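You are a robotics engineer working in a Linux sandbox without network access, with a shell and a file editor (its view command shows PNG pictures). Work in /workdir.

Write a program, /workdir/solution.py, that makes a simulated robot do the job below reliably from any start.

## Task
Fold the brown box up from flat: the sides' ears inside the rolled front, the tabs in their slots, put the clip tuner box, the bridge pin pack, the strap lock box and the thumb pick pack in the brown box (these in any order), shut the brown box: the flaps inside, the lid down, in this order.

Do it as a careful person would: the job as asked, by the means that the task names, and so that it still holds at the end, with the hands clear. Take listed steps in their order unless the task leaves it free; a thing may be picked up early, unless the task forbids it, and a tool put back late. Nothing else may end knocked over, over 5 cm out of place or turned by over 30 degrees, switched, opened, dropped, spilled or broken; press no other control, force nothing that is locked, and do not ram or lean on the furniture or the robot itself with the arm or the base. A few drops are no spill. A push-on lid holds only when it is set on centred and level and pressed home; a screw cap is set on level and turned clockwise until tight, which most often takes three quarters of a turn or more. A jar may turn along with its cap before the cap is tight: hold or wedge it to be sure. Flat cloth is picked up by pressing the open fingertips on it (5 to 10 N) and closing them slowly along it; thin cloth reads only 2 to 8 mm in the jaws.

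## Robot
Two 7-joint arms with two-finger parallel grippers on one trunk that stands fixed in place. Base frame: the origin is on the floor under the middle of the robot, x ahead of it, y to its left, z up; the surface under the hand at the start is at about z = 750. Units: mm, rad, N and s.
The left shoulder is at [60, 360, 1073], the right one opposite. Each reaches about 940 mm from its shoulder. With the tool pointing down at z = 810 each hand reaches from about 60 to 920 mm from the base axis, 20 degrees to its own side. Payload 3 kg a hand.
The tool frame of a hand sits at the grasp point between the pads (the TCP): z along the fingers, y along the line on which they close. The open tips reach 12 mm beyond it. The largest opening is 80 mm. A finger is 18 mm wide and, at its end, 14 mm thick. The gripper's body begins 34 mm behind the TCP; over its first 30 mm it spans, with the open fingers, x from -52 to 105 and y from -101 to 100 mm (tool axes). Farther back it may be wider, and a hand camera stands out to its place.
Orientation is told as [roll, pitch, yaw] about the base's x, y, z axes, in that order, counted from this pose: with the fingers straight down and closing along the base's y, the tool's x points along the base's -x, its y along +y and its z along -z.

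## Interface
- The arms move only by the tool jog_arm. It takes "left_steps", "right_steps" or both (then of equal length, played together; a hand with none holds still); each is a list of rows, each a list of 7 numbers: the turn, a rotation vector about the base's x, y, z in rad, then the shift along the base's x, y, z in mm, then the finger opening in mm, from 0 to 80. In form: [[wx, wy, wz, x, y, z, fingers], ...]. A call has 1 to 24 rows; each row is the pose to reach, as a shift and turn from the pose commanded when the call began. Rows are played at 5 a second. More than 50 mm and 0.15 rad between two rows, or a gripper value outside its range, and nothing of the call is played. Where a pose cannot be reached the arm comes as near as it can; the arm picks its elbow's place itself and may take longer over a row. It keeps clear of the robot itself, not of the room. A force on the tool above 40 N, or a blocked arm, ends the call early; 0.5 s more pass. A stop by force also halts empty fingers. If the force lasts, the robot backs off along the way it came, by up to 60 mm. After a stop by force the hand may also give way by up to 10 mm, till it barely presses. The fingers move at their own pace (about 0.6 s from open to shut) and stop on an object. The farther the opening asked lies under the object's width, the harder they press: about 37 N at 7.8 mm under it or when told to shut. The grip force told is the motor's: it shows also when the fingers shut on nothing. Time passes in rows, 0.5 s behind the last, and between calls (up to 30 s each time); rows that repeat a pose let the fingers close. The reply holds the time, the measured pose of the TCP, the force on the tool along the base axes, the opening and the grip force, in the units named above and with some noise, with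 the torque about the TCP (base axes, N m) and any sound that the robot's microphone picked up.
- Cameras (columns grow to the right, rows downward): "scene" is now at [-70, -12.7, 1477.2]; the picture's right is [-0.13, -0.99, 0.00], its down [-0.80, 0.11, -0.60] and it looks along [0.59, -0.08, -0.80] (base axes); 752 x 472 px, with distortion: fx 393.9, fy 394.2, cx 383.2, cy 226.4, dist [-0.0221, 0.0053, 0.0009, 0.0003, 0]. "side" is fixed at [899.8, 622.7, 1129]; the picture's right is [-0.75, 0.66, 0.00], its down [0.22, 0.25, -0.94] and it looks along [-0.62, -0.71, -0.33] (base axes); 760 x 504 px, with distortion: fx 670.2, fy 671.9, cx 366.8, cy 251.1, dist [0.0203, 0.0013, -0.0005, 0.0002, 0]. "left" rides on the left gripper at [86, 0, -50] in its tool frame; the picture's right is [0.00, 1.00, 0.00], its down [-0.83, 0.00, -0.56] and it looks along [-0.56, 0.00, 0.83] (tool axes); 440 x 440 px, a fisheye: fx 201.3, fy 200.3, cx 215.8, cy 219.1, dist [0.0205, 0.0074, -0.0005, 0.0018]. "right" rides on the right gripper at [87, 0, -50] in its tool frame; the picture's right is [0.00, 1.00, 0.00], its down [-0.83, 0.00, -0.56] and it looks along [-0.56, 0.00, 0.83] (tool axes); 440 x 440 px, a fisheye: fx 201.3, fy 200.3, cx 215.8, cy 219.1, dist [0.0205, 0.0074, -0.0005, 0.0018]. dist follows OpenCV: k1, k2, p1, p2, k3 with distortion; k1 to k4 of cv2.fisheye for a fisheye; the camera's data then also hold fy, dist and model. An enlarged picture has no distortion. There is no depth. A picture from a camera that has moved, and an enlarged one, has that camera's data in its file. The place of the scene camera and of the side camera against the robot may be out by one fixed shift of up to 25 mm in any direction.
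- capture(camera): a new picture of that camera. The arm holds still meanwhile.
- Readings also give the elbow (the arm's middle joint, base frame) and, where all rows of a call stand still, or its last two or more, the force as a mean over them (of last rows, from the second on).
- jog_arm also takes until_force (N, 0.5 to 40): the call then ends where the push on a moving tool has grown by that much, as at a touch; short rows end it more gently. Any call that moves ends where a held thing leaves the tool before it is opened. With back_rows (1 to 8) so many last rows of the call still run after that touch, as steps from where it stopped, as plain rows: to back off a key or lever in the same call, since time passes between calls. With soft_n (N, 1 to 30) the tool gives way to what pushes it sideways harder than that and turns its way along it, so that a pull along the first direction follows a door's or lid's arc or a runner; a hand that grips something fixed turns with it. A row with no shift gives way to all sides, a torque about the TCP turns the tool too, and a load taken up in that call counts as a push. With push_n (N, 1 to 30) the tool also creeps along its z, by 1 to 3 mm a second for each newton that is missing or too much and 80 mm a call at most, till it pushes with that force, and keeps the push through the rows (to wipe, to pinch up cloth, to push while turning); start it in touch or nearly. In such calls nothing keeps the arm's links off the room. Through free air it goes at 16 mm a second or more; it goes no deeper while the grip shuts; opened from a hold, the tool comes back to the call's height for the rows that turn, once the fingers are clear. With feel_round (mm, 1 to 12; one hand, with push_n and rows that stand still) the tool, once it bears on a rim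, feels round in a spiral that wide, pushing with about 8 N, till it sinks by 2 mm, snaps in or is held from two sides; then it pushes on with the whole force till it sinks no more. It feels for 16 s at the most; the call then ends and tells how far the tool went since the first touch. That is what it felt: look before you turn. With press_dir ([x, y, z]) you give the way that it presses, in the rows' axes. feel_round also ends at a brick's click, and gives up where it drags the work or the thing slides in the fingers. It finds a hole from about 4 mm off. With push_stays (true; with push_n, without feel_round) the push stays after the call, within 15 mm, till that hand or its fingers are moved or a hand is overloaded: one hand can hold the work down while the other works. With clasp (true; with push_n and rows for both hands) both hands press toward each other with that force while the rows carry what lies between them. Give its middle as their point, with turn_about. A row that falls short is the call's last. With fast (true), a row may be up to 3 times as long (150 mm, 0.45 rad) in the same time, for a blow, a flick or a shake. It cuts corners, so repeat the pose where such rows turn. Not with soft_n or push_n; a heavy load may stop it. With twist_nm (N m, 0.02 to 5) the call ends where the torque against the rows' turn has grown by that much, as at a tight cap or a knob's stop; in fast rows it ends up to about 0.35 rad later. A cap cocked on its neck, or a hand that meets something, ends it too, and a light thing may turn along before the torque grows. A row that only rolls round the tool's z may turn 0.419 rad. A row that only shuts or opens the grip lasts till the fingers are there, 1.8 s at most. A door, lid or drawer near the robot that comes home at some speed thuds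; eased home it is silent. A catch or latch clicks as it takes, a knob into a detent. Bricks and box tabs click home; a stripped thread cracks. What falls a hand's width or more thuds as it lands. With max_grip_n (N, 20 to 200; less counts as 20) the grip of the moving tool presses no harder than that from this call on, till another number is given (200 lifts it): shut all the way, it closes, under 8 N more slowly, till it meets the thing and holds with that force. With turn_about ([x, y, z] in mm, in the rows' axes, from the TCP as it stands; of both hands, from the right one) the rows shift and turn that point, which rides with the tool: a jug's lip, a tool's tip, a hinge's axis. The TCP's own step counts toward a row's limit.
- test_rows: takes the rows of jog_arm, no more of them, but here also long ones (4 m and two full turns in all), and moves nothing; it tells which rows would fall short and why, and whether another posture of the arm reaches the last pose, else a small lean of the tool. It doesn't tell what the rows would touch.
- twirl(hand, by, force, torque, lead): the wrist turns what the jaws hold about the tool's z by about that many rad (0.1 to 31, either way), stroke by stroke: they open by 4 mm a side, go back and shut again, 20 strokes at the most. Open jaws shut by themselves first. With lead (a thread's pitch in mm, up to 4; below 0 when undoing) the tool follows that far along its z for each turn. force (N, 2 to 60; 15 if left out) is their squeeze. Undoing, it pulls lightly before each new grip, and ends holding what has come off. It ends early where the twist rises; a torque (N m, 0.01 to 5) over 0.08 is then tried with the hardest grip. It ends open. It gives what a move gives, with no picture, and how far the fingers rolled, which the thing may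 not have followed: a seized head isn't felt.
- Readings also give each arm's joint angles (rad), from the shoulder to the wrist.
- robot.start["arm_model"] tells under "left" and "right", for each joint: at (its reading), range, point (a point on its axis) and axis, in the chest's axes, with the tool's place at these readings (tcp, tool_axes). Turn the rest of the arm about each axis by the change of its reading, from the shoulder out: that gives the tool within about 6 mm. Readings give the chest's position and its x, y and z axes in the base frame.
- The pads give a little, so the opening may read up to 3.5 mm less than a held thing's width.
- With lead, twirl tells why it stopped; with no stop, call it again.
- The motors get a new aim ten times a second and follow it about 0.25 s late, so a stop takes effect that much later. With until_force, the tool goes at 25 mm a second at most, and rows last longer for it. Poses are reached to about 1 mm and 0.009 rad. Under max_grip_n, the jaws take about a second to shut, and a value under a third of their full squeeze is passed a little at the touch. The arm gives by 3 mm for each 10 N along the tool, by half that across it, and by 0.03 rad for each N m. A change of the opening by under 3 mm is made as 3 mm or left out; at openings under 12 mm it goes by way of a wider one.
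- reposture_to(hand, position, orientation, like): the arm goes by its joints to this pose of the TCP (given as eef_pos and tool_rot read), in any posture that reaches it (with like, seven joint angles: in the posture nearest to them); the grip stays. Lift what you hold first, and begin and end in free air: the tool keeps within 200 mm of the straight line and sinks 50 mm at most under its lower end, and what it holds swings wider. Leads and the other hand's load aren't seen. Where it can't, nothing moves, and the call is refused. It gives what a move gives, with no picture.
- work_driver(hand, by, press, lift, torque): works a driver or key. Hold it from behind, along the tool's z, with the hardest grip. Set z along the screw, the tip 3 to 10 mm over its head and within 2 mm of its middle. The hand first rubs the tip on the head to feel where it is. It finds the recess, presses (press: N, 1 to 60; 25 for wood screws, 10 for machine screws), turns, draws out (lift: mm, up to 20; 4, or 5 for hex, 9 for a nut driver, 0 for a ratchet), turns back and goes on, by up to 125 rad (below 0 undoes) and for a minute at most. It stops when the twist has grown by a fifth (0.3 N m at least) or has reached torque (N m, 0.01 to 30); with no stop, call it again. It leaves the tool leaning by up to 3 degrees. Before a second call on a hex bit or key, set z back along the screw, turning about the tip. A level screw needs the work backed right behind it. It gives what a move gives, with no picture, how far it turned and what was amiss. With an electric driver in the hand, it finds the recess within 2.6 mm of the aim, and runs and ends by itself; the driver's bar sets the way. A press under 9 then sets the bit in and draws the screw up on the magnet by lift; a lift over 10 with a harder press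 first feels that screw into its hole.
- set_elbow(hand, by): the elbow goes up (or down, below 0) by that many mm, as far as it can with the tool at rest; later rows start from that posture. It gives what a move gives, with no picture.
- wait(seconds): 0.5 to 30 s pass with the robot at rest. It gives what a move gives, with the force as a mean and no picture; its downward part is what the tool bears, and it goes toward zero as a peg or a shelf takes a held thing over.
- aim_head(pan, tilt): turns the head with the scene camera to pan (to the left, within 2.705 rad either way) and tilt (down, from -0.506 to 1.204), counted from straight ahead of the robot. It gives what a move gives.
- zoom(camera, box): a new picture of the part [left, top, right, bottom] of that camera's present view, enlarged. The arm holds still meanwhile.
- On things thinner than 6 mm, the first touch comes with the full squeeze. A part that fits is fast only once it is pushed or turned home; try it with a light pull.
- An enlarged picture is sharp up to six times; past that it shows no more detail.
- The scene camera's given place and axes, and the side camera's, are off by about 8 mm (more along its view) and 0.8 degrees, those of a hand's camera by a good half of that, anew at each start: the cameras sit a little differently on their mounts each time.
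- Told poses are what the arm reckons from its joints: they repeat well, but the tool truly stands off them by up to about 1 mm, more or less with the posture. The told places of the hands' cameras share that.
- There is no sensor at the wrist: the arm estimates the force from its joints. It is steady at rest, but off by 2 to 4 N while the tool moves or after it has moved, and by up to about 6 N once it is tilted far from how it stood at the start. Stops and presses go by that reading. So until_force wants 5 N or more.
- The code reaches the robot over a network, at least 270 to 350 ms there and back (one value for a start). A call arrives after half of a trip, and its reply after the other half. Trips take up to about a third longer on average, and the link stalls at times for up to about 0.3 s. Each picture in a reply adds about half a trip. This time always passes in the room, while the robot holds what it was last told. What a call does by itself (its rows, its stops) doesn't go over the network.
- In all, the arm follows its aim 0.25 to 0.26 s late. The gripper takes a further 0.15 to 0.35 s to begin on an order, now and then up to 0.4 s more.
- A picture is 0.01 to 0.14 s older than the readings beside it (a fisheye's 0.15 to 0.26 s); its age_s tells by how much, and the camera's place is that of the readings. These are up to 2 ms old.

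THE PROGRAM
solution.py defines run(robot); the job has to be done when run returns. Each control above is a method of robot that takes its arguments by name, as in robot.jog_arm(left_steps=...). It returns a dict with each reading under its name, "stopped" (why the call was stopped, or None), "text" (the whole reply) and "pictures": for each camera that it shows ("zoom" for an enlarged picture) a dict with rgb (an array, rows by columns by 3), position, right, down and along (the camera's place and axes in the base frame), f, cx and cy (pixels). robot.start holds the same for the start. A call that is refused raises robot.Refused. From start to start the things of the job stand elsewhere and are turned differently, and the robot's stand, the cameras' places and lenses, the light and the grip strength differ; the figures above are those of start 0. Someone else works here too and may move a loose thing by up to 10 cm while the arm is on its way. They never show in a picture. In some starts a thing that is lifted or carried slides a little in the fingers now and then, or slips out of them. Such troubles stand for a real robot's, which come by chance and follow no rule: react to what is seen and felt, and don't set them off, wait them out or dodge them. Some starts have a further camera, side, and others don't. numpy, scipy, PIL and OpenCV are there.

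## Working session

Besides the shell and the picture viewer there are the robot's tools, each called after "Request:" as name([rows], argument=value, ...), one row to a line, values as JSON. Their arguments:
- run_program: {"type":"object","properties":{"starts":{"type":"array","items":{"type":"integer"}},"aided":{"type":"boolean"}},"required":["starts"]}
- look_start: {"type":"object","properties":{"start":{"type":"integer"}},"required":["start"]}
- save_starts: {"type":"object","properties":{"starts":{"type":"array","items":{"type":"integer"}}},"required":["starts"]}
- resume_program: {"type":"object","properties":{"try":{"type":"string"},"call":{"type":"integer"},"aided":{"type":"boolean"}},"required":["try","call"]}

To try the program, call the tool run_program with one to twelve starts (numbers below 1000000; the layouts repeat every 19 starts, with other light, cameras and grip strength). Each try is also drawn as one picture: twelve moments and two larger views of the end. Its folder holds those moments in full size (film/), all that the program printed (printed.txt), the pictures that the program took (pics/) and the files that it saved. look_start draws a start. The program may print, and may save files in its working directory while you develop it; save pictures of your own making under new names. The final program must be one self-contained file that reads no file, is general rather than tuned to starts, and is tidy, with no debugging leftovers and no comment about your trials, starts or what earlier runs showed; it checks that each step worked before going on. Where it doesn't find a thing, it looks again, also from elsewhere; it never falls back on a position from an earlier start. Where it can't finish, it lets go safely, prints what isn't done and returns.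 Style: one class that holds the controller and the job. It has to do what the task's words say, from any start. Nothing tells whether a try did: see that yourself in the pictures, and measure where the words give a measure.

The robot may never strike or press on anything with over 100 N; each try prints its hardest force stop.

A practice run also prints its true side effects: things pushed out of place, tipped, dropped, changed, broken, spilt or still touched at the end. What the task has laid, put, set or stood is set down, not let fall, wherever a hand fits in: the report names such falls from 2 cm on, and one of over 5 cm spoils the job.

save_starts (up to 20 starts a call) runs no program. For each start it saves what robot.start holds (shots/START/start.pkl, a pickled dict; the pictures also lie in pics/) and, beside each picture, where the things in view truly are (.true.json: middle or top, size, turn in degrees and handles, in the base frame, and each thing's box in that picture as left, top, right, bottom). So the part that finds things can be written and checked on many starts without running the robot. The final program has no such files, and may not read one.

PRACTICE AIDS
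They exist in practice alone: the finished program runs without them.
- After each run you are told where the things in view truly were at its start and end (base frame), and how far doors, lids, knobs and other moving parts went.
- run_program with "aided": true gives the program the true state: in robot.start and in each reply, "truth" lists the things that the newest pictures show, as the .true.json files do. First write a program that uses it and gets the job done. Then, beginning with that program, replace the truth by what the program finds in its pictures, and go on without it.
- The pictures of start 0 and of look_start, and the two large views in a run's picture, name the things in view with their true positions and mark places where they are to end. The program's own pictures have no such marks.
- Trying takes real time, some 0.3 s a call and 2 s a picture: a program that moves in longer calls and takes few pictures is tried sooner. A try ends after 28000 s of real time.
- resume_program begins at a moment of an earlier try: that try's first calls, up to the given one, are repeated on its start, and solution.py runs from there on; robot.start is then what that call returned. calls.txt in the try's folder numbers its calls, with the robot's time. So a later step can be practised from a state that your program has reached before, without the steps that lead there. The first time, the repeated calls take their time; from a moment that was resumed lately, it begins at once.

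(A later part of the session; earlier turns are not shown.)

```bash
cd /workdir; cat fin/see.py
```

```text
# ---------------------------------------------------------------- the model of the box

def border(outline, step):
    """Points along an outline, each with the direction of its edge and the panel's normal."""
    corners = np.array([(x, y, HALF) for x, y in outline])
    rows = []
    for a, b in zip(corners, np.roll(corners, -1, 0)):
        length = np.linalg.norm(b - a)
        count = max(1, round(length / step))
        rows += [(a + (b - a) * (i + .5) / count, (b - a) / length, UP) for i in range(count)]
    return np.array(rows)


def polygon(outline):
    """An outline with extra corners, so that it bends with a fisheye's picture."""
    corners = np.array([(x, y, HALF) for x, y in outline])
    return np.concatenate([np.linspace(a, b, 1 + int(np.linalg.norm(b - a) / 25), endpoint=False)
                           for a, b in zip(corners, np.roll(corners, -1, 0))])


BORDERS = {name: border(panel[3], 6) for name, panel in PANELS.items()}
POLYGONS = {name: polygon(panel[3]) for name, panel in PANELS.items()}


def panel_frames(box):
    """For each panel the turn and shift that take it from flat to its place in the base frame.

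    A box is a dict of x, y, yaw and the angles of the panels that are folded.
    """
    frames = {None: (rz(box['yaw']), vec(box['x'], box['y'], BENCH_Z))}
    for name, (parent, point, axis, _) in PANELS.items():
        turn = rot(np.radians(box.get(name, 0)) * vec(*axis, 0))
        axes, shift = frames[parent]
        point = vec(*point, HALF)
        frames[name] = axes @ turn, shift + axes @ (point - turn @ point)
    return frames


def box_borders(box):
    """Places, edge directions and normals of the border points of all panels."""
    frames = panel_frames(box)
    rows = np.concatenate([points @ frames[name][0].T + (frames[name][1], (0, 0, 0), (0, 0, 0))
                           for name, points in BORDERS.items()])
    return np.moveaxis(rows, 1, 0)


def box_polygons(box):
    frames = panel_frames(box)
    return [points @ frames[name][0].T + frames[name][1] for name, points in POLYGONS.items()]


def to_base(frame, points):
    return np.asarray(points, float) @ rz(frame['yaw']).T + (frame['x'], frame['y'], BENCH_Z)


def to_frame(frame, points):
    return (np.asarray(points, float) - (frame['x'], frame['y'], BENCH_Z)) @ rz(frame['yaw'])


def rectangle(x0, x1, y0, y1, z=0):
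    return vec((x0, y0, z), (x1, y0, z), (x1, y1, z), (x0, y1, z))


def good_corners(name, place, z=0):
    length, width, _ = GOODS[name][0]
    return to_base(place, rectangle(-length / 2, length / 2, -width / 2, width / 2, z))


# ---------------------------------------------------------------- pictures

def project(view, points):
    """Pixels at which a picture shows points of the base frame."""
    x, y, z = np.moveaxis((points - view['position']) @ view['axes'], -1, 0)
    if view.get('model') == 'fisheye':
        r = np.hypot(x, y) + 1e-9
        t = np.arctan2(r, z)
        k = t * np.polyval([*view['dist'][::-1], 1], t * t) / r
        u, v = x * k, y * k
    else:
        u, v = x / np.maximum(z, 1), y / np.maximum(z, 1)
        if view.get('model') == 'radial':
            k1, k2, p1, p2, k3 = view['dist']
            r2 = np.minimum(u * u + v * v, 4)
            k = 1 + r2 * (k1 + r2 * (k2 + r2 * k3))
            u, v = (u * k + 2 * p1 * u * v + p2 * (r2 + 2 * u * u),
                    v * k + p1 * (r2 + 2 * v * v) + 2 * p2 * u * v)
    return np.stack([view['cx'] + view['f'] * u, view['cy'] + view.get('fy', view['f']) * v], -1)


def sample(image, pixels):
    values = cv2.remap(image, pixels.reshape(len(pixels), -1, 2).astype(np.float32), None, cv2.INTER_LINEAR)
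    return values.reshape(pixels.shape[:-1] + image.shape[2:])


def paint(shape, polygons):
    mask = np.zeros(shape[:2], np.uint8)
    for corners in polygons:
        cv2.fillPoly(mask, [np.clip(corners * 16, -1e5, 1e5).round().astype(np.int32)], 1, shift=4)
    return mask.astype(np.float32)


def chroma(rgb):
    """Log ratios red/green and green/blue, which shade leaves nearly unchanged."""
    logs = np.log(rgb + 3)
    return logs[..., :2] - logs[..., 1:]


def likeness(colours, colour, limit=.25):
    return np.clip(1.2 * (1 - np.linalg.norm(colours - colour, axis=-1) / limit), 0, 1).astype(np.float32)


def commonest(colours, guess, radius):
    """The middle of the cluster of colours next to the guess."""
    for limit in (radius, radius * .7, radius * .5):
        near = colours[np.linalg.norm(colours - guess, axis=1) < limit]
        if len(near) > 100:
            guess = np.median(near, 0)
    return vec(*guess)


def make_view(camera, picture, card=None):
    """A picture with its camera, and maps of where it shows board, bench or something else."""
    view = {key: picture[key] for key in ('f', 'fy', 'cx', 'cy', 'model', 'dist') if key in picture}
    rgb = cv2.GaussianBlur(picture['rgb'].astype(np.float32), (0, 0), .7)
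    rows, columns = np.indices(rgb.shape[:2])
    seen = np.ones(rgb.shape[:2], bool)
    if camera in HANDS:
        seen = ((np.hypot(columns - view['cx'], rows - view['cy']) < .475 * len(rgb))
                & (rows < view['cy'] + .65 * view['f']))
    colours, lit = chroma(rgb), seen & (rgb.max(2) > 30)
    some = colours[::2, ::2][lit[::2, ::2]]
    if card is None:
        card = commonest(some, commonest(some, WOOD, .2) + CARD_FROM_WOOD, .09)
    wood = card - CARD_FROM_WOOD
    share = np.clip((colours - card) @ (wood - card) / np.sum((wood - card) ** 2), 0, 1.2)
    other = np.clip(np.linalg.norm(colours - card - share[..., None] * (wood - card), axis=-1) / .12 - .7, 0, 1)
    view.update(camera=camera, position=vec(*picture['position']), rgb=rgb, colour=card,
                axes=np.array([picture['right'], picture['down'], picture['along']], float).T,
                card=likeness(colours, card) * lit, wood=((1 - other) * (share > .5) * lit).astype(np.float32),
                other=(other * seen).astype(np.float32), seen=seen.astype(np.float32))
    return view


def corrected(view, error):
    """The view with its camera shifted and turned in its own axes."""
    return {**view, 'position': view['position'] + view['axes'] @ error[:3],
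            'axes': view['axes'] @ rot(np.radians(error[3:]))}


def grid(frame, xs, ys, z=0):
    """Points of a level plane in the base frame; rows go along the frame's y, columns along its x."""
    x, y = np.meshgrid(xs, ys)
    return to_base(frame, np.stack([x, y, np.full(x.shape, z)], -1))


def box_mask(view, box):
    return paint(view['seen'].shape, [project(view, points) for points in box_polygons(box)])


def search_box(views, box, reach, turn, step=5):
    """The place, within reach and turn of the given one, at which the box covers most board."""
    ticks = np.arange(-reach - 380, reach + 381, step)
    ground = grid(box, ticks, ticks)
    best = -np.inf, box
    maps = [sample(np.where(view['card'] > .5, view['card'], -view['wood'] - view['other'] / 4),
                   project(view, ground)) for view in views]
    for yaw in np.arange(-turn, turn + 1, 3):
        score = 0
        for view, board in zip(views, maps):
            shadows = [points + (points - view['position']) * ((points[:, 2:] - BENCH_Z) / (view['position'][2] - points[:, 2:]))
                       for points in box_polygons({**box, 'yaw': box['yaw'] + yaw})]
            size = 2 * (380 // step) + 1
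            shape = paint((size, size), [to_frame(box, points)[:, :2] / step + size // 2 for points in shadows])
            score = score + cv2.matchTemplate(board, 2 * shape - cv2.dilate(shape, np.ones((7, 7))), cv2.TM_CCORR)
        _, top, _, (column, row) = cv2.minMaxLoc(score)
        if top > best[0]:
            x, y, _ = to_base(box, (column * step - reach, row * step - reach, 0))
            best = top, {**box, 'x': x, 'y': y, 'yaw': box['yaw'] + yaw}
    return best[1]


def scan_panel(views, box, name, angles):
    """The angle of a panel at which the box covers most board and least bench."""
    maps = [view['card'] - view['wood'] for view in views]
    scores = [sum(np.sum(box_mask(view, {**box, name: angle}) * board) for view, board in zip(views, maps))
              - .5 * abs(angle - box.get(name, 0)) for angle in angles]
    return angles[np.argmax(scores)]


def match_edges(view, box, reach):
    """Pairs the box's outline with edges between board and bench within reach mm of it."""
    place, along, normal = box_borders(box)
    mask, pixels = box_mask(view, box), project(view, place)
    tangent = project(view, place + along) - pixels
    across = tangent[:, ::-1] * (1, -1) / (np.linalg.norm(tangent, axis=1, keepdims=True) + 1e-9)
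    ahead, behind = sample(mask, pixels + 2.5 * across), sample(mask, pixels - 2.5 * across)
    across *= np.where(ahead < behind, 1, -1)[:, None]
    face = HALF * np.sign(np.sum((project(view, place + normal) - pixels) * across, 1, keepdims=True))
    pixels = project(view, place + face * normal)
    span = np.clip(reach * view['f'] / np.linalg.norm(place - view['position'], axis=1), 1.5, 25)[:, None]
    steps = np.arange(-np.ceil(span.max()) - 3, np.ceil(span.max()) + 3.1, .5)
    lines = pixels[:, None] + steps[:, None] * across[:, None]
    drop = cv2.filter2D(sample(view['card'], lines), -1, vec(.5, 1, 1, 1, .5, 0, -.5, -1, -1, -1, -.5)[None] / 4)
    best = np.argmax(drop * (1 - .3 * np.abs(steps) / span) * (np.abs(steps) <= span), 1)
    low, peak, high = (drop[np.arange(len(best)), np.clip(best + k, 0, len(steps) - 1)] for k in (-1, 0, 1))
    offset = steps[best] + np.clip(.25 * (high - low) / np.maximum(2 * peak - low - high, 1e-3), -.5, .5)
    edges = pixels + offset[:, None] * across
    outline = (np.minimum(ahead, behind) < .05) & (np.maximum(ahead, behind) > .9)
    plain = np.minimum(*[sample(view['card'] + view['wood'], pixels + k * across) for k in (3, -3)]) > .6
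    found = np.flatnonzero(outline & (peak > .3) & (sample(view['wood'], edges + 3 * across) > .6))
    return found, face[found], edges[found], across[found], np.sum(outline & plain)


def fit_box(views, box, names, cameras=(), reaches=(14, 9, 6, 4, 3, 3)):
    """Fits the named values of the box, and corrections of the named cameras, to the views.

    Gives the box, the corrections and the share of the visible outline that agrees.
    """
    def unpack(values):
        errors = dict(zip(cameras, values[len(names):].reshape(-1, 6)))
        return ({**box, **dict(zip(names, values))}, errors,
                [corrected(view, errors.get(view['camera'], np.zeros(6))) for view in views])

    def misses(values):
        guess, _, seen = unpack(values)
        place, _, normal = box_borders(guess)
        return np.concatenate([np.sum((project(view, place[i] + face * normal[i]) - edges) * across, 1)
                               for view, (i, face, edges, across, _) in zip(seen, matches)])

    start = values = np.concatenate([[box.get(name, 0) for name in names], np.zeros(6 * len(cameras))])
    prior = np.concatenate([np.full(len(names), 15), *[CAMERA_ERROR[name] for name in cameras]]) ** -2.
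    for reach in reaches:
        guess, _, seen = unpack(values)
        matches = [match_edges(view, guess, reach) for view in seen]
        miss, step = misses(values), np.zeros(len(values))
        slopes = np.array([misses(values + unit / 10) - miss for unit in np.eye(len(values))]).T * 10
        for scale in (reach / 2, reach / 3, reach / 4, reach / 4):
            weighted = slopes.T / (2 + 2 * ((miss + slopes @ step) / scale) ** 2) ** 2
            step = -np.linalg.solve(weighted @ slopes + np.diag(prior), weighted @ miss + prior * (values - start))
        values = values + step
    agreeing = np.sum(np.abs(miss + slopes @ step) < 1.5)
    return *unpack(values)[:2], agreeing / max(60, sum(match[4] for match in matches))


def find_edge(views, box):
    """The bench's front edge: a frame on it, beside the box, with x pointing into the bench."""
    def scan(frame, yaws, xs):
        found = []
        for yaw in yaws:
            turned = {**frame, 'yaw': frame['yaw'] + yaw}
            points, rise = grid(turned, xs, np.arange(-280, 600, 8)), 0
            for view in views:
                pixels = project(view, points)
                wood, known = sample(view['wood'], pixels), sample(view['seen'] - view['card'], pixels) > .5
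                gap = round(3 / (xs[1] - xs[0])) + 1
                rise = rise + np.sum((wood[:, gap:] - wood[:, :-gap]) * known[:, gap:] * known[:, :-gap], 0)
            rise = np.convolve(rise, (1, 1, 1), 'same')
            x, y, _ = to_base(turned, ((xs[rise.argmax()] + xs[rise.argmax() + gap]) / 2, 0, 0))
            found.append((rise.max(), {**turned, 'x': x, 'y': y}))
        return max(found, key=lambda pair: pair[0])

    _, edge = scan(box, np.arange(-45, 46), np.arange(-400, 40, 4))
    return scan(edge, np.arange(-1.5, 1.6, .25), np.arange(-14, 15))


def find_good(view, name, around, reach, floor=0, step=2.5, turns=range(0, 180, 6)):
    """The best match for one of the goods lying within reach of a point: its score and its place."""
    (length, width, height), colour = GOODS[name][:2]
    frame, half = {'x': around[0], 'y': around[1], 'yaw': 0}, round(62 / step)
    ticks = np.arange(-half - round(reach / step), half + round(reach / step) + 1) * step
    pixels = project(view, grid(frame, ticks, ticks, floor + height))
    other, seen, rgb = (sample(view[key], pixels) for key in ('other', 'seen', 'rgb'))
    mean = cv2.blur(rgb, (round(30 / step) | 1,) * 2)
    off = np.linalg.norm(chroma(mean) - view['colour'] - WHITE_FROM_CARD - colour, axis=-1)
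    doubt = (np.maximum(off - .12, 0) * 3 + (mean.max(2) < 45))[half:-half, half:-half]
    sight = view['position'] - to_base(frame, (0, 0, floor))
    foot = np.clip(sight[:2] * height / sight[2], -18, 18)
    best = -np.inf, None
    for yaw in turns:
        top = (good_corners(name, {'x': 0, 'y': 0, 'yaw': yaw})[:, :2]).astype(np.float32)
        hull = cv2.convexHull(np.vstack([top, top + foot.astype(np.float32)]))[:, 0]
        shape = cv2.resize(paint((8 * half + 4,) * 2, [hull * 4 / step + 4 * half + 1.5]), None, fx=.25, fy=.25,
                           interpolation=cv2.INTER_AREA)
        ring = cv2.dilate(shape, np.ones((2 * round(7 / step) + 1,) * 2)) - shape
        rim = shape - cv2.erode(shape, np.ones((2 * round(7 / step) + 1,) * 2))
        kernel = (rim / rim.sum() + shape / shape.sum()) / 2 - ring / ring.sum()
        _, score, _, (column, row) = cv2.minMaxLoc(cv2.matchTemplate(other + (1 - seen) / 2, kernel, cv2.TM_CCORR) - doubt)
        if score > best[0]:
            best = score, {'x': around[0] + ticks[half + column], 'y': around[1] + ticks[half + row], 'yaw': yaw}
    if step > 1:
        return find_good(view, name, (best[1]['x'], best[1]['y']), 14, floor, 1, best[1]['yaw'] + np.arange(-12, 13, 1.5))
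    return best
```

```bash
cd /workdir; cat dev/lib.py; cat dev/mk.sh; cat dev/show.py
```

```text
import numpy as np, cv2, json, pickle, glob
from scipy.spatial.transform import Rotation as Rot
R0=np.diag([-1.,1.,-1.])
def rv(v): return Rot.from_rotvec(np.asarray(v,float)).as_matrix()
def rx(d): return rv([np.radians(d),0,0])
def ry(d): return rv([0,np.radians(d),0])
def rz(d): return rv([0,0,np.radians(d)])
def lg(R): return Rot.from_matrix(R).as_rotvec()
def A(*a): return np.array(a,float)
def project(c,P):
    d=np.asarray(P,float)-c['position']
    x,y,z=d@c['right'],d@c['down'],d@c['along']
    m=c.get('model')
    if m=='fisheye':
        r=np.hypot(x,y)+1e-9;t=np.arctan2(r,z);k=c['dist'];t2=t*t
        s=t*(1+t2*(k[0]+t2*(k[1]+t2*(k[2]+t2*k[3]))))/r
        u,v=x*s,y*s
    else:
        u,v=x/z,y/z
        if m=='radial':
            k1,k2,p1,p2,k3=c['dist'];r2=u*u+v*v;s=1+r2*(k1+r2*(k2+r2*k3))
            u,v=u*s+2*p1*u*v+p2*(r2+2*u*u),v*s+p1*(r2+2*v*v)+2*p2*u*v
    return np.stack([c['cx']+c['f']*u,c['cy']+c.get('fy',c['f'])*v],-1)
class Bot:
    strict=True;loose=True
    def __init__(s,robot):
        s.r=robot;s.last=robot.start;s.f=open('log.txt','w');s.cmd={};s.w={};s.T={};s.n=0
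        s.cams=dict(robot.start.get('pictures',{}))
        s.take(robot.start)
        if 'left_eef_pos' not in s.last: s.take(robot.wait(seconds=0.5))
        for h in('left','right'): s.sync(h);s.w[h]=s.last[h+'_width']
        s.hist={}
        if s.last['time_s']>0.6:
            key=(s.last['time_s'],*s.last['left_eef_pos'],*s.last['right_eef_pos'])
            for f in sorted(glob.glob('/workdir/runs/*/cmd.pkl'))[::-1]:
                H=pickle.load(open(f,'rb'));k=[k for k in H if np.abs(np.subtract(k,key)).max()<.6]
                if k: s.cmd,s.w,s.O,s.B,T,s.cams=H[k[-1]];s.T={**T,**s.T};s.log('resumed',f[-22:],k[-1][0]);break
            else: s.log('NO STATE')
    def mark(s,tag):
        s.wait(0.5);l=s.last;s.log('MARK',tag,'t',l['time_s'])
        cams={c:{**v,'rgb':np.zeros(v['rgb'].shape[:2]+(0,))} for c,v in s.cams.items() if c in('side','scene')}
        s.hist[(l['time_s'],*l['left_eef_pos'],*l['right_eef_pos'])]=(dict(s.cmd),dict(s.w),s.O,s.B,dict(s.T),cams);pickle.dump(s.hist,open('cmd.pkl','wb'))
    def log(s,*a):
        print(*[np.round(x,1) if isinstance(x,(np.ndarray,float)) else x for x in a],file=s.f,flush=True)
    def take(s,r):
        if 'left_eef_pos' in r: s.last=r
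        for t in r.get('truth') or []: s.T[t['name'].replace('brown box ','')]=t
        s.fresh=[t['name'].replace('brown box ','') for t in r.get('truth') or []]
        return r
    def meas(s,h):
        return np.array(s.last[h+'_eef_pos']),Rot.from_euler('xyz',s.last[h+'_tool_rot']).as_matrix()@R0
    def F(s,h): return np.array(s.last.get(h+'_mean force',s.last[h+'_ft_force']))
    def sync(s,h): s.cmd[h]=s.meas(h)
    def frame(s,org=None,yaw=None):
        if org is None:
            b=s.T['brown box'];org=b['centre'][:2];yaw=b['yaw']
            if 'lid flap' in s.T and abs(s.T['lid flap']['pivot'][2]-751)<2 and 'inner wall' in s.T and abs(s.T['inner wall']['pivot'][2]-751)<2:
                d=np.array(s.T['lid flap']['pivot'])-s.T['inner wall']['pivot'];yaw=np.degrees(np.arctan2(-d[0],d[1]))
        s.O=A(org[0],org[1],750);s.B=rz(yaw)
    def W(s,p,R): return s.O+s.B@p,s.B@R
    def inbox(s,h):
        p,R=s.meas(h);return s.B.T@(p-s.O),s.B.T@R
    def state(s,tag=''):
        o=[]
        for n in s.fresh:
            t=s.T[n]
            if 'now' in t and 'hex' not in n:
                o.append(f"{''.join(w[0] if w in('left','right') else w[:2] for w in n.split())}={t['now']:.0f}")
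                if 'ear' in n:
                    q=s.B.T@(np.array(t['pivot'])-s.O);pass
            
        b=s.T.get('brown box')
        if b: o.append(f"box{np.round(s.B.T@(np.array(b['centre'])-s.O))} y{b['yaw']} t{b['tilt']}")
        s.log('  S',tag,' '.join(o))
    def hand(s,h,tag=''):
        p,R=s.inbox(h);s.log('  H',tag,h,p,'w',s.last[h+'_width'],'F',s.B.T@s.F(h),'q56',s.last[h+'_joint angles'][4:6])
    def dense(s,h,path,v,om):
        """path: list of (p,R,w) in the base frame -> one pose per row"""
        p0,Ra=s.cmd[h];out=[]
        for p,R,w in path:
            d=lg(R@Ra.T);n=max(1,int(np.ceil(max(np.linalg.norm(p-p0)/v,np.linalg.norm(d)/om))))
            for i in range(1,n+1): out.append((p0+(p-p0)*i/n,rv(d*i/n)@Ra,w))
            p0,Ra=p,R
        return out
    def go(s,left=None,right=None,v=40,om=0.14,box=True,**kw):
        P={}
        for h,path in(('left',left),('right',right)):
            if path is None: continue
            if isinstance(path,tuple): path=[path]
            path=[(*(s.W(np.asarray(q[0],float),q[1]) if box else (np.asarray(q[0],float),q[1])),q[2] if len(q)>2 else s.w[h]) for q in path]
            P[h]=s.dense(h,path,v,om)
        N=max(map(len,P.values()))
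        for h in P: P[h]+=[P[h][-1]]*(N-len(P[h]))
        k=-24
        while (k:=k+24)<N:
            a={}
            for h in P:
                p0,Ra=s.cmd[h];a[h+'_steps']=[[*map(float,lg(R@Ra.T)),*map(float,p-p0),float(w)] for p,R,w in P[h][k:k+24]]
            r=s.take(s.r.jog_arm(**a,**kw));s.n+=1
            for h in P: q=P[h][k:k+24][-1];s.cmd[h]=q[:2];s.w[h]=q[2]
            extra=[l for l in r['text'].split('\n') if not l.startswith(('left_','right_','chest','head','time','left joints','right joints'))]+[f'{k_}:{v_}' for k_,v_ in r.items() if 'sound' in k_ and v_]
            extra=[l for l in extra if l!=r['stopped'] and not l.startswith('stops so far')]
            if extra or r['stopped']: s.log('  !',(r['stopped'] or '').split(';')[0][:110],extra or '')
            if r['stopped'] and 'held thing left' in r['stopped'] and s.loose:
                for h in P: s.sync(h)
                k+=int(r['stopped'].split('row ')[1].split()[0])-25;continue
            if r['stopped'] and 'passed its limit' in r['stopped']:
                for h in s.cmd: s.sync(h)
                if s.strict: raise SystemExit
            if r['stopped'] or 'push_n' in kw or 'soft_n' in kw or 'out of reach' in r['text']:
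                for h in P: s.sync(h)
            if 'out of reach' in r['text'] and s.strict: raise SystemExit
            if r['stopped']: return r['stopped']
    def wait(s,t=0.5): s.take(s.r.wait(seconds=t))
    def cap(s,c):
        r=s.take(s.r.capture(camera=c));s.cams[c]=r['pictures'][c];return s.cams[c]
    def look(s,c,p=(0,0,20),half=170,box=True,name=None):
        if c not in s.cams or c in('left','right'): s.cap(c)
        cam=s.cams[c];P=s.O+s.B@np.asarray(p,float) if box else np.asarray(p,float)
        u,v=project(cam,P);k=half*cam['f']/np.linalg.norm(P-cam['position']);H,W=cam['rgb'].shape[:2]
        r=s.take(s.r.zoom(camera=c,box=[int(max(0,u-k)),int(max(0,v-k*H/W)),int(min(W,u+k)),int(min(H,v+k*H/W))]))
        if name: cv2.imwrite(f'v_{name}.png',r['pictures']['zoom']['rgb'][:,:,::-1])
        return r['pictures']['zoom']
def tool(yaw=0,tilt=0,toward=0):
    """fingers down, turned by yaw about z; then the hand's body leaned by tilt toward the bearing 'toward'"""
    return rz(toward)@ry(tilt)@rz(-toward)@rz(yaw)@R0
def at(P,R,q,w):
    """pose that puts the tool's point q at P"""
    return (np.asarray(P,float)-R@np.asarray(q,float),R,w)
def pad(R,d,w):
    """tip edge of the pad of the finger that lies toward direction d"""
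    return A(0,np.sign(R[:,1]@np.asarray(d,float))*w/2,11.5)
def boxframe(b):
    t=b.T['brown box'];b.frame(t['centre'][:2],np.degrees(np.arctan2(b.B[1,0],b.B[0,0])))

def finger_pts(w,depth,which=(1,-1)):
    """corners of the fingers up to that depth from the tips (tool frame)"""
    P=[]
    for s_ in which:
        for d in np.linspace(0,depth,4):
            t=15.3+max(0,d-8)*10.7/38
            for x in(-8.8,8.8):
                P+=[(x,s_*w/2,12-d),(x,s_*(w/2+t),12-d)]
    return np.array(P)

def both(b,tag):
    b.state(tag);b.hand('left');b.hand('right')
def split(R,h):
    z=R[:,2];a=np.cross([0,0,-1],z);n=np.linalg.norm(a);t=a/n*np.arctan2(n,-z[2]) if n>1e-9 else a
    Y=rv(-t)@R@R0;y=np.degrees(np.arctan2(Y[1,0],Y[0,0]));lo=-115 if h=='right' else -245
    return (y-lo)%360+lo,t
def mv(b,left=None,right=None):
    P={}
    for h,path in(('left',left),('right',right)):
        if path is None: continue
        p0,Ra=b.cmd[h];out=[]
        for p,R,w in path:
            p,R=b.W(np.asarray(p,float),R);(y0,t0),(y1,t1)=split(Ra,h),split(R,h)
            n=int(np.ceil(max(1e-3,np.linalg.norm(p-p0)/80,(np.radians(abs(y1-y0))+np.linalg.norm(t1-t0))/.38)))
            out+=[(p0+(p-p0)*k,rv(t0+(t1-t0)*k)@rz(y0+(y1-y0)*k)@R0,w) for k in np.arange(1,n+1)/n]
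            if len(path)>1: out.append(out[-1])
            p0,Ra=p,R
        P[h]=out
    b.go(**P,v=140,om=0.44,fast=True,box=False)
    for h in P: b.sync(h)

def run(robot):
    b=Bot(robot)
    try: main(b)
    except SystemExit: both(b,'ABORT');b.look('side',(0,0,40),220,name='abort')
def test(b,box=True,**P):
    a={};N=max(map(len,P.values()))
    for h,path in P.items():
        p0,Ra=b.cmd[h];rows=[]
        for p,R,w in path+[path[-1]]*(N-len(path)):
            if box: p,R=b.W(np.asarray(p,float),R)
            rows.append([*map(float,lg(R@Ra.T)),*map(float,p-p0),float(w)])
        a[h+'_steps']=rows
    try: return b.r.test_rows(**a)['text']
    except b.r.Refused as e: return 'REFUSED '+str(e)
#!/bin/bash
cat /workdir/dev/lib.py /workdir/dev/steps.py /workdir/dev/$1 > /workdir/solution.py
import sys,glob,os,cv2,numpy as np
d=sorted(glob.glob('/workdir/runs/*'))[-1] if len(sys.argv)<2 or sys.argv[1]=='-' else glob.glob(f'/workdir/runs/{sys.argv[1]}*')[0]
print(d);print(open(d+'/log.txt').read() if os.path.exists(d+'/log.txt') else '');C=open(d+'/calls.txt').read().strip().split('\n');print(C[-1]);print([l for l in C if 'wait' in l][-14:])
fs=sorted(glob.glob(d+'/v_*.png'),key=os.path.getmtime)
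if len(sys.argv)>2: fs=[d+f'/v_{n}.png' for n in sys.argv[2].split(',')]
if fs:
    n=len(fs);c=1 if n==1 else 2 if n<=4 else 3 if n<=9 else 4;w=min(760,1500//c);h=w*2//3;ims=[]
    for f in fs:
        im=cv2.imread(f);k=min(w/im.shape[1],h/im.shape[0]);im=cv2.resize(im,None,fx=k,fy=k,interpolation=cv2.INTER_AREA);o=np.zeros((h,w,3),np.uint8);o[:im.shape[0],:im.shape[1]]=im[:h,:w]
        cv2.putText(o,os.path.basename(f)[2:-4],(5,18),0,.6,(0,255,255),2);ims.append(o)
    while len(ims)%c: ims.append(ims[0]*0)
    cv2.imwrite('/tmp/v.png',np.vstack([np.hstack(ims[i:i+c]) for i in range(0,len(ims),c)]))
```

```bash
cd /workdir; cat dev/steps.py
```

```text
OTHER={'left':'right','right':'left'}
EX,EY,EZ=np.eye(3)
NEAR,FAR,FRONT,BACK=180,0,-90,90      # bearings in the box frame
def dirn(a): return A(np.cos(np.radians(a)),np.sin(np.radians(a)),0)
def facing(out,lean): return tool(out+180,lean,out)   # camera and lean toward 'out', fingers spread across it
def lift(b,h,dz,v=40):
    p,R=b.cmd[h];b.go(**{h:[(p+A(0,0,dz),R,b.w[h])]},box=False,v=v)
def tip(p,out,lean,w):
    """pose whose lowest tip edge is at height p[2], tip middle over p"""
    R=facing(out,lean);return at(A(*p)+EZ*7*np.sin(np.radians(lean)),R,(0,0,12),w)
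def touch(hinge,out,a,d,lean,w,h=14,bite=3.5,floor=1.5,flip=False):
    """fingers against the outer face of a panel that stands at elevation a"""
    o=dirn(out);c,s=np.cos(np.radians(a)),np.sin(np.radians(a));cl,sl=np.cos(np.radians(lean)),np.sin(np.radians(lean))
    u,n,f,t=c*o+s*EZ,s*o-c*EZ,sl*o+cl*EZ,cl*o-sl*EZ
    if a<90-lean: C=A(*hinge)+d*u+1.4*n-h*f-bite*o/cl
    else: C=A(*hinge)+(d-h)*u+(1.4-bite+max(0,-15*t@n))*n
    if floor is not None: C=C+f*max(0,floor-(C+16*t)[2])/cl
    return at(C,tool(out,lean,out),(8.8,0,12),w) if flip else at(C,facing(out,lean),(-8.8,0,12),w)
def up(q,dz,dxy=(0,0)): return (q[0]+A(*dxy,dz),q[1],q[2])
def pin(b,h,p,out,lean,w,n=24,z=2.8,also=None):
    P={h:[tip((*p,z+k),out,lean,w) for k in(12,4,1,-n*.15,-n*.3,-n*.3)]}
    if also: P.update(also)
    b.go(**P,v=25)
def pinpose(p,out,lean,w,z): return tip((*p,z),out,lean,w)
def arc(a0,a1,step=13): return np.linspace(a0,a1,int(np.ceil(abs(a1-a0)/step))+1)
def ang(b,n): return b.T[n]['now']
def seek(b,c='side',p=(0,60,30),half=330,name=None):
    b.look(c,p,half,name=name);t=b.T['brown box']
    a=b.T['front wall']['axis'] if 'front wall' in b.fresh else b.T['back wall']['axis'] if 'back wall' in b.fresh else None
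    yaw=t['yaw'] if a is None else (np.degrees(np.arctan2(a[1],a[0]))+90)%180-90
    b.state(name or '');b.frame(t['centre'][:2],yaw)
HX,SD,WX,WD=68.6,49.4,64.5,40.5
def cs(a): return np.cos(np.radians(a)),np.sin(np.radians(a))
SIDE={'left':1,'right':-1}
def upright(b,h,R): return rz(split(b.B@R,h)[0])@R0
def homepose(h): return tip((40,390,180),BACK,0,80) if h=='left' else tip((40,-190,180),FRONT,0,80)
def route(b,h,q):
    """home -> q"""
    p,R,w=q;H=homepose(h);U=b.B.T@upright(b,h,R);z=max(p[2],120)
    if h=='right': k=.6;return [(A(H[0][0]+(p[0]-H[0][0])*k,H[0][1]+(p[1]-H[0][1])*k,z+20),U,w),q]
    return [(A(p[0]+25*np.sign(p[0]),min(p[1]+170,H[0][1]),z+20),U,w),q]
def joints(b,t): b.log('  J',t,b.last['time_s'],*[' '.join(f'{x:.1f}' for x in b.last[h+'_joint angles'])+' |' for h in('left','right')])
def enter(b,**Q):
    P={h:route(b,h,q) for h,q in Q.items()}
    if len(P)>1: mv(b,left=P['left'][:1],right=P['right']);mv(b,left=P['left'][1:])
    else: mv(b,**P)
    joints(b,'enter')
def home(b,hands=('left','right')):
    P={}
    for h in hands:
        p,R=b.cmd[h];p,R=b.B.T@(p-b.O),b.B.T@R;p=A(p[0],p[1],max(p[2],100));P[h]=route(b,h,(p,R,b.w[h]))[::-1]+[homepose(h)]
    if len(P)>1: mv(b,left=P['left'][:2],right=P['right'][:1]);mv(b,left=P['left'][2:],right=P['right'][1:])
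    else: mv(b,**P)
    joints(b,'home')
def near_side(b,rep):
    y=np.clip(-80-b.O[1],-60,60);H=(-HX,y,1.4)
    def N(a,bite=3.5): return touch(H,NEAR,a,SD,25,0,bite=bite,floor=None)
    P=(10,min(y+30,50))
    enter(b,left=pinpose(P,FAR,16,80,45),right=up(N(0,-10),60))
    pin(b,'left',P,FAR,16,80,also={'right':[up(N(0,-10),25),N(0,-10)]})
    b.go(right=[N(0,-3),N(0,1)]+[N(a) for a in(4,*arc(13,88),88)],v=28);rep('n')
    b.go(right=[N(a,0) for a in(75,60,45)]+[N(38,-8)],v=40);lift(b,'left',70)
def inward(b,dx,rep):
    a=ang(b,'left side');H=(-HX,70,1.4)
    def N(bite): return touch(H,NEAR,a,SD,25,80,bite=bite)
    b.go(right=[N(-8)]*3,v=30);b.go(right=[N(0),up(N(0),0,(dx,0)),up(N(0),0,(dx-26,0))],v=12);home(b)
def tilt(b,s,ax,ypin,wpin,leanpin,rep,top=50,y=60,tag='z'):
    """s=+1: hook the near wall, tilt about x=+ax"""
    a=ang(b,'left side' if s>0 else 'right side');out,po=(NEAR,FAR) if s>0 else (FAR,NEAR);P=(s*(ax+13),ypin);L=HX+ax
    def Z(al,bite=2,give=10): c,n=cs(al);return touch((s*(ax-L*c),y,1.4+L*n),out,a+al+give,SD,25+.35*al,0,h=40,bite=bite,flip=s<0)
    enter(b,left=pinpose(P,po,leanpin,wpin,70),right=up(Z(0,-28,0),60))
    pin(b,'left',P,po,leanpin,wpin,also={'right':[up(Z(0,-26,0),10),Z(0,-10,0)]})
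    b.go(right=[Z(0,0,6),Z(0,3,22),Z(3,3,18)]+[Z(k) for k in(*arc(8,top,8),top)],v=30);rep(tag)
    b.go(right=[Z(k,0,3) for k in arc(top-10,15,10)]+[Z(10,-15,0),Z(0,-26,0)],v=45)
    lift(b,'left',24,6);home(b)
def pairpose(hx,d,y,w,st,a,h,lean,bite):
    return {'right':touch((-hx,y-st,1.4),NEAR,a,d,lean,w,h=h,bite=bite),'left':touch((hx,y+st,1.4),FAR,a,d,lean,w,h=h,bite=bite)}
def rows(L): return {h:[q[h] for q in L] for h in L[0]}
def fold(b,s,hx,d,y,w,a0,rep,first=False,top=95,tag='f',px=12,hold=1,zc=62,st=0,wp=80):
    """s=+1: the far panel"""
    hook,hand,out,po=('left','right',FAR,NEAR) if s>0 else ('right','left',NEAR,FAR);P=(-s*px,y+SIDE[hand]*st);y=y+SIDE[hook]*st;lp=18 if s>0 else 16
    def N(a,bite=3.5): return touch((s*hx,y,1.4),out,a,d,np.interp(a,(70,125),(14,20) if s>0 else (18,21)),w,h=np.interp(a,(100,150),(12,7)),bite=bite)
    Q={hook:up(N(a0,-14),zc-7),hand:pinpose(P,po,lp,wp,zc)}
    if first: enter(b,**Q)
    else: mv(b,**{h:[q] for h,q in Q.items()})
    pin(b,hand,P,po,lp,wp,also={hook:[up(N(a0,-14),10),N(a0,-12)]})
    b.go(**{hook:[N(a0,-3),N(a0,1)]+[N(a) for a in arc(a0+6,top)]+[N(top)]*hold},v=28);rep(tag)
    rest=top*.52-4
    b.go(**{hook:[N(a,0) for a in arc(top-14,rest,17)]+[N(rest-4,-12)]},v=40)
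    q=N(rest-4,-14);b.go(**{hook:[up(q,max(10,zc+14-q[0][2]))],hand:[pinpose(P,po,lp,wp,zc)]})
def slide(b,org,yaw):
    pts={'right':(65.5+15.3,-149.5-8.8,FRONT),'left':(56+15.3,334,BACK)}
    def q(h,d,z): x,y,o=pts[h];return tip((x+d,y-d*(h=='right'),z),o,0,0)
    mv(b,**{h:[q(h,8,60)] for h in pts});b.go(**{h:[q(h,8,15),q(h,8,4),q(h,8,-.8),q(h,8,-.8)] for h in pts},v=25)
    z={h:b.inbox(h)[0][2]-12+.9 for h in pts};b.log(z)
    b.go(**{h:[q(h,8,z[h]+1),q(h,8,z[h]),q(h,0,z[h])] for h in pts},v=5)
    b.frame(org,yaw);b.go(**{h:[q(h,0,z[h])] for h in pts},v=10,om=.05)
    b.go(**{h:[q(h,6,z[h]+3),q(h,6,60)] for h in pts},v=30)
def ears(b,f,rep,top=160,r=42,z=18,lean=14,held=False):
    """f=-1: front ears"""
    work,hand,out=('right','left',FRONT) if f<0 else ('left','right',BACK);P=(0,-f*120)
    def E(g,a,dz=0,off=0):
        c,s=cs(a);u=A(-g*s,f*c);n=A(g*c,f*s);C=A(g*68.6,f*88.2)+r*u+n*(1.4+off+15.3*abs(c)+8.5*abs(s))
        return tip((*C,z+dz),out,lean,0)
    po=FAR if f<0 else FAR
    if held: mv(b,**{work:[E(1,-45,45,8)]});b.go(**{work:[E(1,-45,0,8)]},v=30)
    else:
        mv(b,**{work:[E(1,-45,70,8)],hand:[pinpose(P,po,0,80,120),pinpose(P,po,0,80,62)]});joints(b,'ears')
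        pin(b,hand,P,po,0,80,also={work:[E(1,-45,20,8),E(1,-45,0,8)]})
    for g in(1,-1):
        b.go(**{work:([E(g,-45,45,8),E(g,-45,0,8)] if g<0 else [])+[E(g,a) for a in arc(-45,top,20)]+[E(g,top)]*5},v=32);rep(f'e{f}{g}')
        b.go(**{work:[E(g,a) for a in(135,110,90)]+[E(g,80,10,3),E(g,80,45,3)]},v=32)
    if not held: b.go(**{hand:[pinpose(P,po,0,80,70)]})
YF,YB,YL,YP=-91.7,91.7,141.6,314.5
def turn(q,y,a,z=1.4):
    """pose q turned by a about the x axis through (y,z)"""
    c=A(0,y,z);return (c+rx(a)@(q[0]-c),rx(a)@q[1],q[2])
def wid(q,w): return (q[0],q[1],w)
def zfront(b,rep,g=1,top=49):
    G=(A(g*64.5,270,27),facing(BACK,24),0);P=(0,-122)
    def Z(t): k=min(1,t/20);return turn(turn(G,YB,1*k),YF,t)
    mv(b,left=[wid(up(G,50),30)],right=[pinpose(P,FRONT,22,40,60)]);joints(b,'zf')
    pin(b,'right',P,FRONT,22,40,also={'left':[wid(up(G,10),30),wid(G,30)]})
    b.go(left=[G]*2)
    b.go(left=[Z(t) for t in(3,*arc(8,top,6))]+[Z(top)]*10,v=48);rep('zf')
    b.go(left=[Z(t) for t in arc(top-6,17,6)],v=48)
    b.go(right=[pinpose(P,FRONT,22,40,z) for z in(3,30,70)],left=[Z(17)]*2+[Z(t) for t in(12,7,2,0)],v=40)
    b.go(left=[wid(G,30)]*2+[wid(up(G,60),30)])
def hold_side(b,g,also=None):
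    G=(A(g*69.5,45,37),facing(BACK,20),0)
    mv(b,left=[wid(up(G,45),44)],**(also or {}));b.go(left=[wid(G,44)],v=25);b.go(left=[G]*2);return G
def front_up(b,a0,rep,x=0):
    def N(a,bite=4): return touch((x,YF,1.4),FRONT,a,105.3,np.interp(a,(50,90),(30,20)),0,h=14,bite=bite)
    def U(a,bite=3): return touch((x,-88.5,51.3),FRONT,a,52,np.interp(a,(110,170),(20,10)),0,h=np.interp(a,(140,190),(13,8)),bite=bite)
    G=hold_side(b,1,{'right':[up(N(a0,-14),30)]});joints(b,'fu')
    b.go(right=[N(a0,-14),N(a0,-3),N(a0,1)]+[N(a) for a in arc(a0+5,92,9)],v=28);rep('fu1')
    b.go(right=[U(a) for a in arc(110,200)]+[U(200)]*4,v=28);rep('fu2')
    b.go(right=[U(a,0) for a in(170,140,115)]+[N(a,0) for a in(85,70)]+[N(60,-10),up(N(60,-10),20,(0,-25))],v=40)
def roll(b,rep):
    def T(y,z,lean,w=44): return at((0,y,z),tool(0,lean,FRONT),(0,-w/2,12),w)
    mv(b,right=[T(-195,95,20)]);joints(b,'roll')
    b.go(right=[T(-195,50,25),T(-150,55,25),T(-115,48,25),T(-102,41,25),T(-94,35,23),T(-93.5,31,14),T(-93.5,28,7)],v=22);rep('r1')
    p,R=b.inbox('left');b.go(left=[(p,R,30)]*2+[(p+A(0,0,45),R,30),(p+A(0,90,80),R,30)])
    def C(z,w): return (A(0,-71.5,z+12),tool(0),w)
    b.go(right=[C(29,44),C(29,27),C(29,27),C(12,27)],v=8);b.hand('right','pre')
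    for k in range(5):
        b.go(right=[C(12,0)]*3);rep('close%d'%k)
        if b.last['right_width']<10.5: break
        b.go(right=[C(12,b.last['right_width']+6)]*2)
    z=b.inbox('right')[0][2]-12-b.F('right')[2]*.3
    b.go(right=[C(z-5,0),C(z-9,0),C(z-9,0)],v=3);rep('push')
    b.go(right=[C(z-3,0),C(z-3,15),C(z-3,15),C(8,15),C(3,15),C(0,15),C(0,15)],v=3);rep('palm')
    b.go(right=[C(8,20),C(20,20),C(20,0),C(20,0)],v=10);rep('r2')
    b.O=b.O+b.B@A(0,16.8,0)

def flap(b,rep,pitch=30,top=120,yaw=0):
    G=(A(0,-88.3,32),tool(0),0)
    def box(q,t): return up(turn(q,-93,t,0),t*.6)
    def K(t,f,l=0,w=0,back=0): return box(turn(turn(turn((A(0,YP+27+back,1.4),rx(-90)@tool(yaw),w),YP,f),YL,l*.35),YB,l*.65),t)
    mv(b,left=[(A(0,330,330),tool(yaw,30,BACK),50),K(pitch,0,0,50,50)]);joints(b,'flap0')
    b.go(right=[box(G,t) for t in arc(0,pitch,7)],left=[K(pitch,0,0,50,50)],v=40)
    b.go(left=[K(pitch,0,0,50)],v=25);b.go(left=[K(pitch,0)]*2);rep('grip')
    k=np.linspace(0,1,9)[1:]
    b.go(right=[box(G,pitch*(1-u)) for u in k],left=[K(pitch*(1-u),20*u,60*u) for u in k],v=48);rep('raise')
    b.go(left=[K(0,20+60*u,60-40*u) for u in k],v=48)
    b.go(right=[wid(G,30)]*2+[wid(up(G,70),30),wid(up(G,100,(0,-80)),30)])
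    b.go(left=[K(0,f,12) for f in arc(87,top,7)]+[K(0,top,12)]*8);rep('twist');joints(b,'twist')
    b.go(left=[K(0,top-(top-62)*u,12+10*u) for u in k]+[K(0,62,22,24)]*2+[K(0,62,22,24,60)])
def lidpt(phi,s,n=1.4):
    be=min(90,.68*phi);c,sn=cs(be);u=A(0,*cs(phi));return A(0,YB+49.9*c,1.4+49.9*sn)+s*u+n*A(0,u[2],-u[1])
def lid(b,rep,p0=25,yaw=0):
    G=(A(69.5,-60,40),facing(FRONT,30),0)
    def N(phi,bite=2): return touch(lidpt(phi,0,0),BACK,phi,172.9,25,0,h=np.interp(phi,(60,110),(18,35)),bite=bite)
    def S(P,lean,w=80): return at((0,*P),tool(yaw,lean,BACK),(0,-w/2*np.cos(np.radians(yaw)),12),w)
    mv(b,left=[up(N(p0,-25),70)],right=[wid(up(G,70,(0,-25)),30)]);joints(b,'lid0')
    b.go(left=[N(p0,-25)],right=[wid(up(G,20,(0,-10)),30),wid(G,30)],v=30);b.go(right=[G]*2)
    b.go(left=[N(a) for a in arc(p0,120,9)],v=40);rep('l1')
    def L(phi,s,lean,w=80):
        e=180-phi;return S(lidpt(phi,s,1.4+max(0,15.3*np.sin(np.radians(e-lean))))[1:],lean,w)
    q=L(118,125,30);mv(b,left=[(q[0],q[1],0)]);b.go(left=[q]*2);rep('l2');joints(b,'l2')
    b.go(left=[L(120,100,33),L(126,75,35),L(135,62,35)],v=20);rep('l3')
    def K(y,z,lean): return at((0,y,z),facing(FRONT,lean),(-8.8,0,12),0)
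    b.go(right=[wid(G,30)]*2+[wid(up(G,45,(0,-45)),30),K(-125,72,8)],v=35)
    b.go(left=[S((35,86),32),S((23,77.6),26)],v=10);rep('l4')
    b.go(right=[K(-105,70,5),K(-96,64,6),K(-86,59,9),K(-78,57,12)],v=8);rep('l5')
    b.go(left=[S((18.6,70.5),20.5),S((16.5,65),16)],v=5);rep('l6')
    b.go(right=[K(-100,62,12),K(-140,110,12)],v=25);rep('l7')
    b.go(left=[S((14.5,58),11),S((13.7,52.7),6),S((13.7,49),4),S((13.7,49),4)],v=4);rep('l8')
    b.go(left=[S((22,56),4),S((22,130),4)],v=25);rep('l9')
```

```bash
cd /workdir; for r in 039 044 048 049 051 058 059; do echo "== $r"; awk '/^def main/{f=1} f' runs/${r}_start0/solution.py; done
```

```text
== 039
def main(b):
    def rep(t): b.look('side',(0,60,50),280,name=t);both(b,t)
    b.frame((470,-182),3.4);b.cams['side']=b.r.start['pictures']['side']
    slide(b,(297+96,-172),0);seek(b,name='slid');b.mark('slid')
    near='right'
    near_side(b,near,rep);seek(b)
    inward(b,near,45,rep);seek(b);b.mark('in')
    tilt_far(b,near,rep);seek(b,name='zfree');b.mark('z')
    far_side(b,near,rep);seek(b);b.mark('f')
    squeeze(b,near,HX,SD,0,80,('left side','right side'),rep);seek(b,name='sq');b.mark('sq');seek(b,p=(0,240,10),half=200,name='lid')
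== 044
def main(b):
    def rep(t): b.look('side',(0,120,50),300,name=t);both(b,t)
    seek(b)
    fold(b,1,HX,SD,55,0,17,rep,True);home(b);seek(b);b.mark('f')
    tilt(b,1,WX,240,60,5,rep,top=60,y=72,tag='zw1');seek(b,p=(0,160,30));b.mark('zw1')
    tilt(b,-1,WX,240,60,5,rep,top=58,y=72,tag='zw2');seek(b,p=(0,160,30));b.mark('zw2')
    fold(b,1,WX,WD,240,40,20,rep,True,tag='fw1');fold(b,-1,WX,WD,240,40,20,rep,tag='fw2');b.mark('fw')
    b.T['w']={'now':45};squeeze2(b,WX,WD,240,60,5,('w',),rep,r=25,tag='sw');seek(b,p=(0,160,30),name='wfree');b.mark('sw')
    squeeze2(b,HX,SD,45,50,5,('w',),rep,first=True);seek(b,name='free');b.mark('ss')
== 048
def main(b):
    def rep(t): b.look('side',(0,120,50),300,name=t);both(b,t)
    fold(b,-1,WX,WD,240,20,20,rep,True,tag='fw2',top=158,px=26,hold=6,st=23,wp=60);fold(b,1,WX,WD,240,20,20,rep,tag='fw1',top=158,px=12,hold=6,st=23,wp=60);home(b);seek(b,p=(0,160,30),name='wfree');b.mark('fw')
    fold(b,-1,HX,SD,15,40,44,rep,True,tag='fs2',top=158,px=22,hold=6,zc=70,st=23);fold(b,1,HX,SD,15,40,50,rep,tag='fs1',top=158,px=12,hold=6,zc=70,st=23);home(b);seek(b,name='free');b.mark('fs')
== 049
def main(b):
    def rep(t): b.look('side',(0,0,50),260,name=t);both(b,t)
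    ears(b,-1,rep);home(b);seek(b,p=(0,0,30),half=240,name='free1');b.mark('e1')
    ears(b,1,rep);home(b);seek(b,p=(0,0,30),half=240,name='free2');b.mark('e2')
== 051
def main(b):
    def rep(t): b.look('side',(0,-40,50),260,name=t);both(b,t)
    zfront(b,rep);seek(b,p=(0,-60,30),half=240,name='free1');b.mark('zf');a=ang(b,'front wall')
    front_up(b,a,rep);rep('free2');b.mark('fu')
== 058
def main(b):
    def rep(t): b.look('side',(0,100,70),330,name=t);b.state(t);b.hand('right')
    roll(b,rep);b.mark('roll');ears(b,1,rep,z=23,lean=22,held=True);b.mark('be')
    flap(b,rep);home(b);seek(b,name='free');b.mark('flap')
== 059
def main(b):
    def rep(t): b.look('side',(0,60,70),260,name=t);both(b,t)
    flap(b,rep);home(b);seek(b,name='free');b.mark('flap')
    lid(b,rep);home(b);b.wait(5);seek(b,name='end')
```

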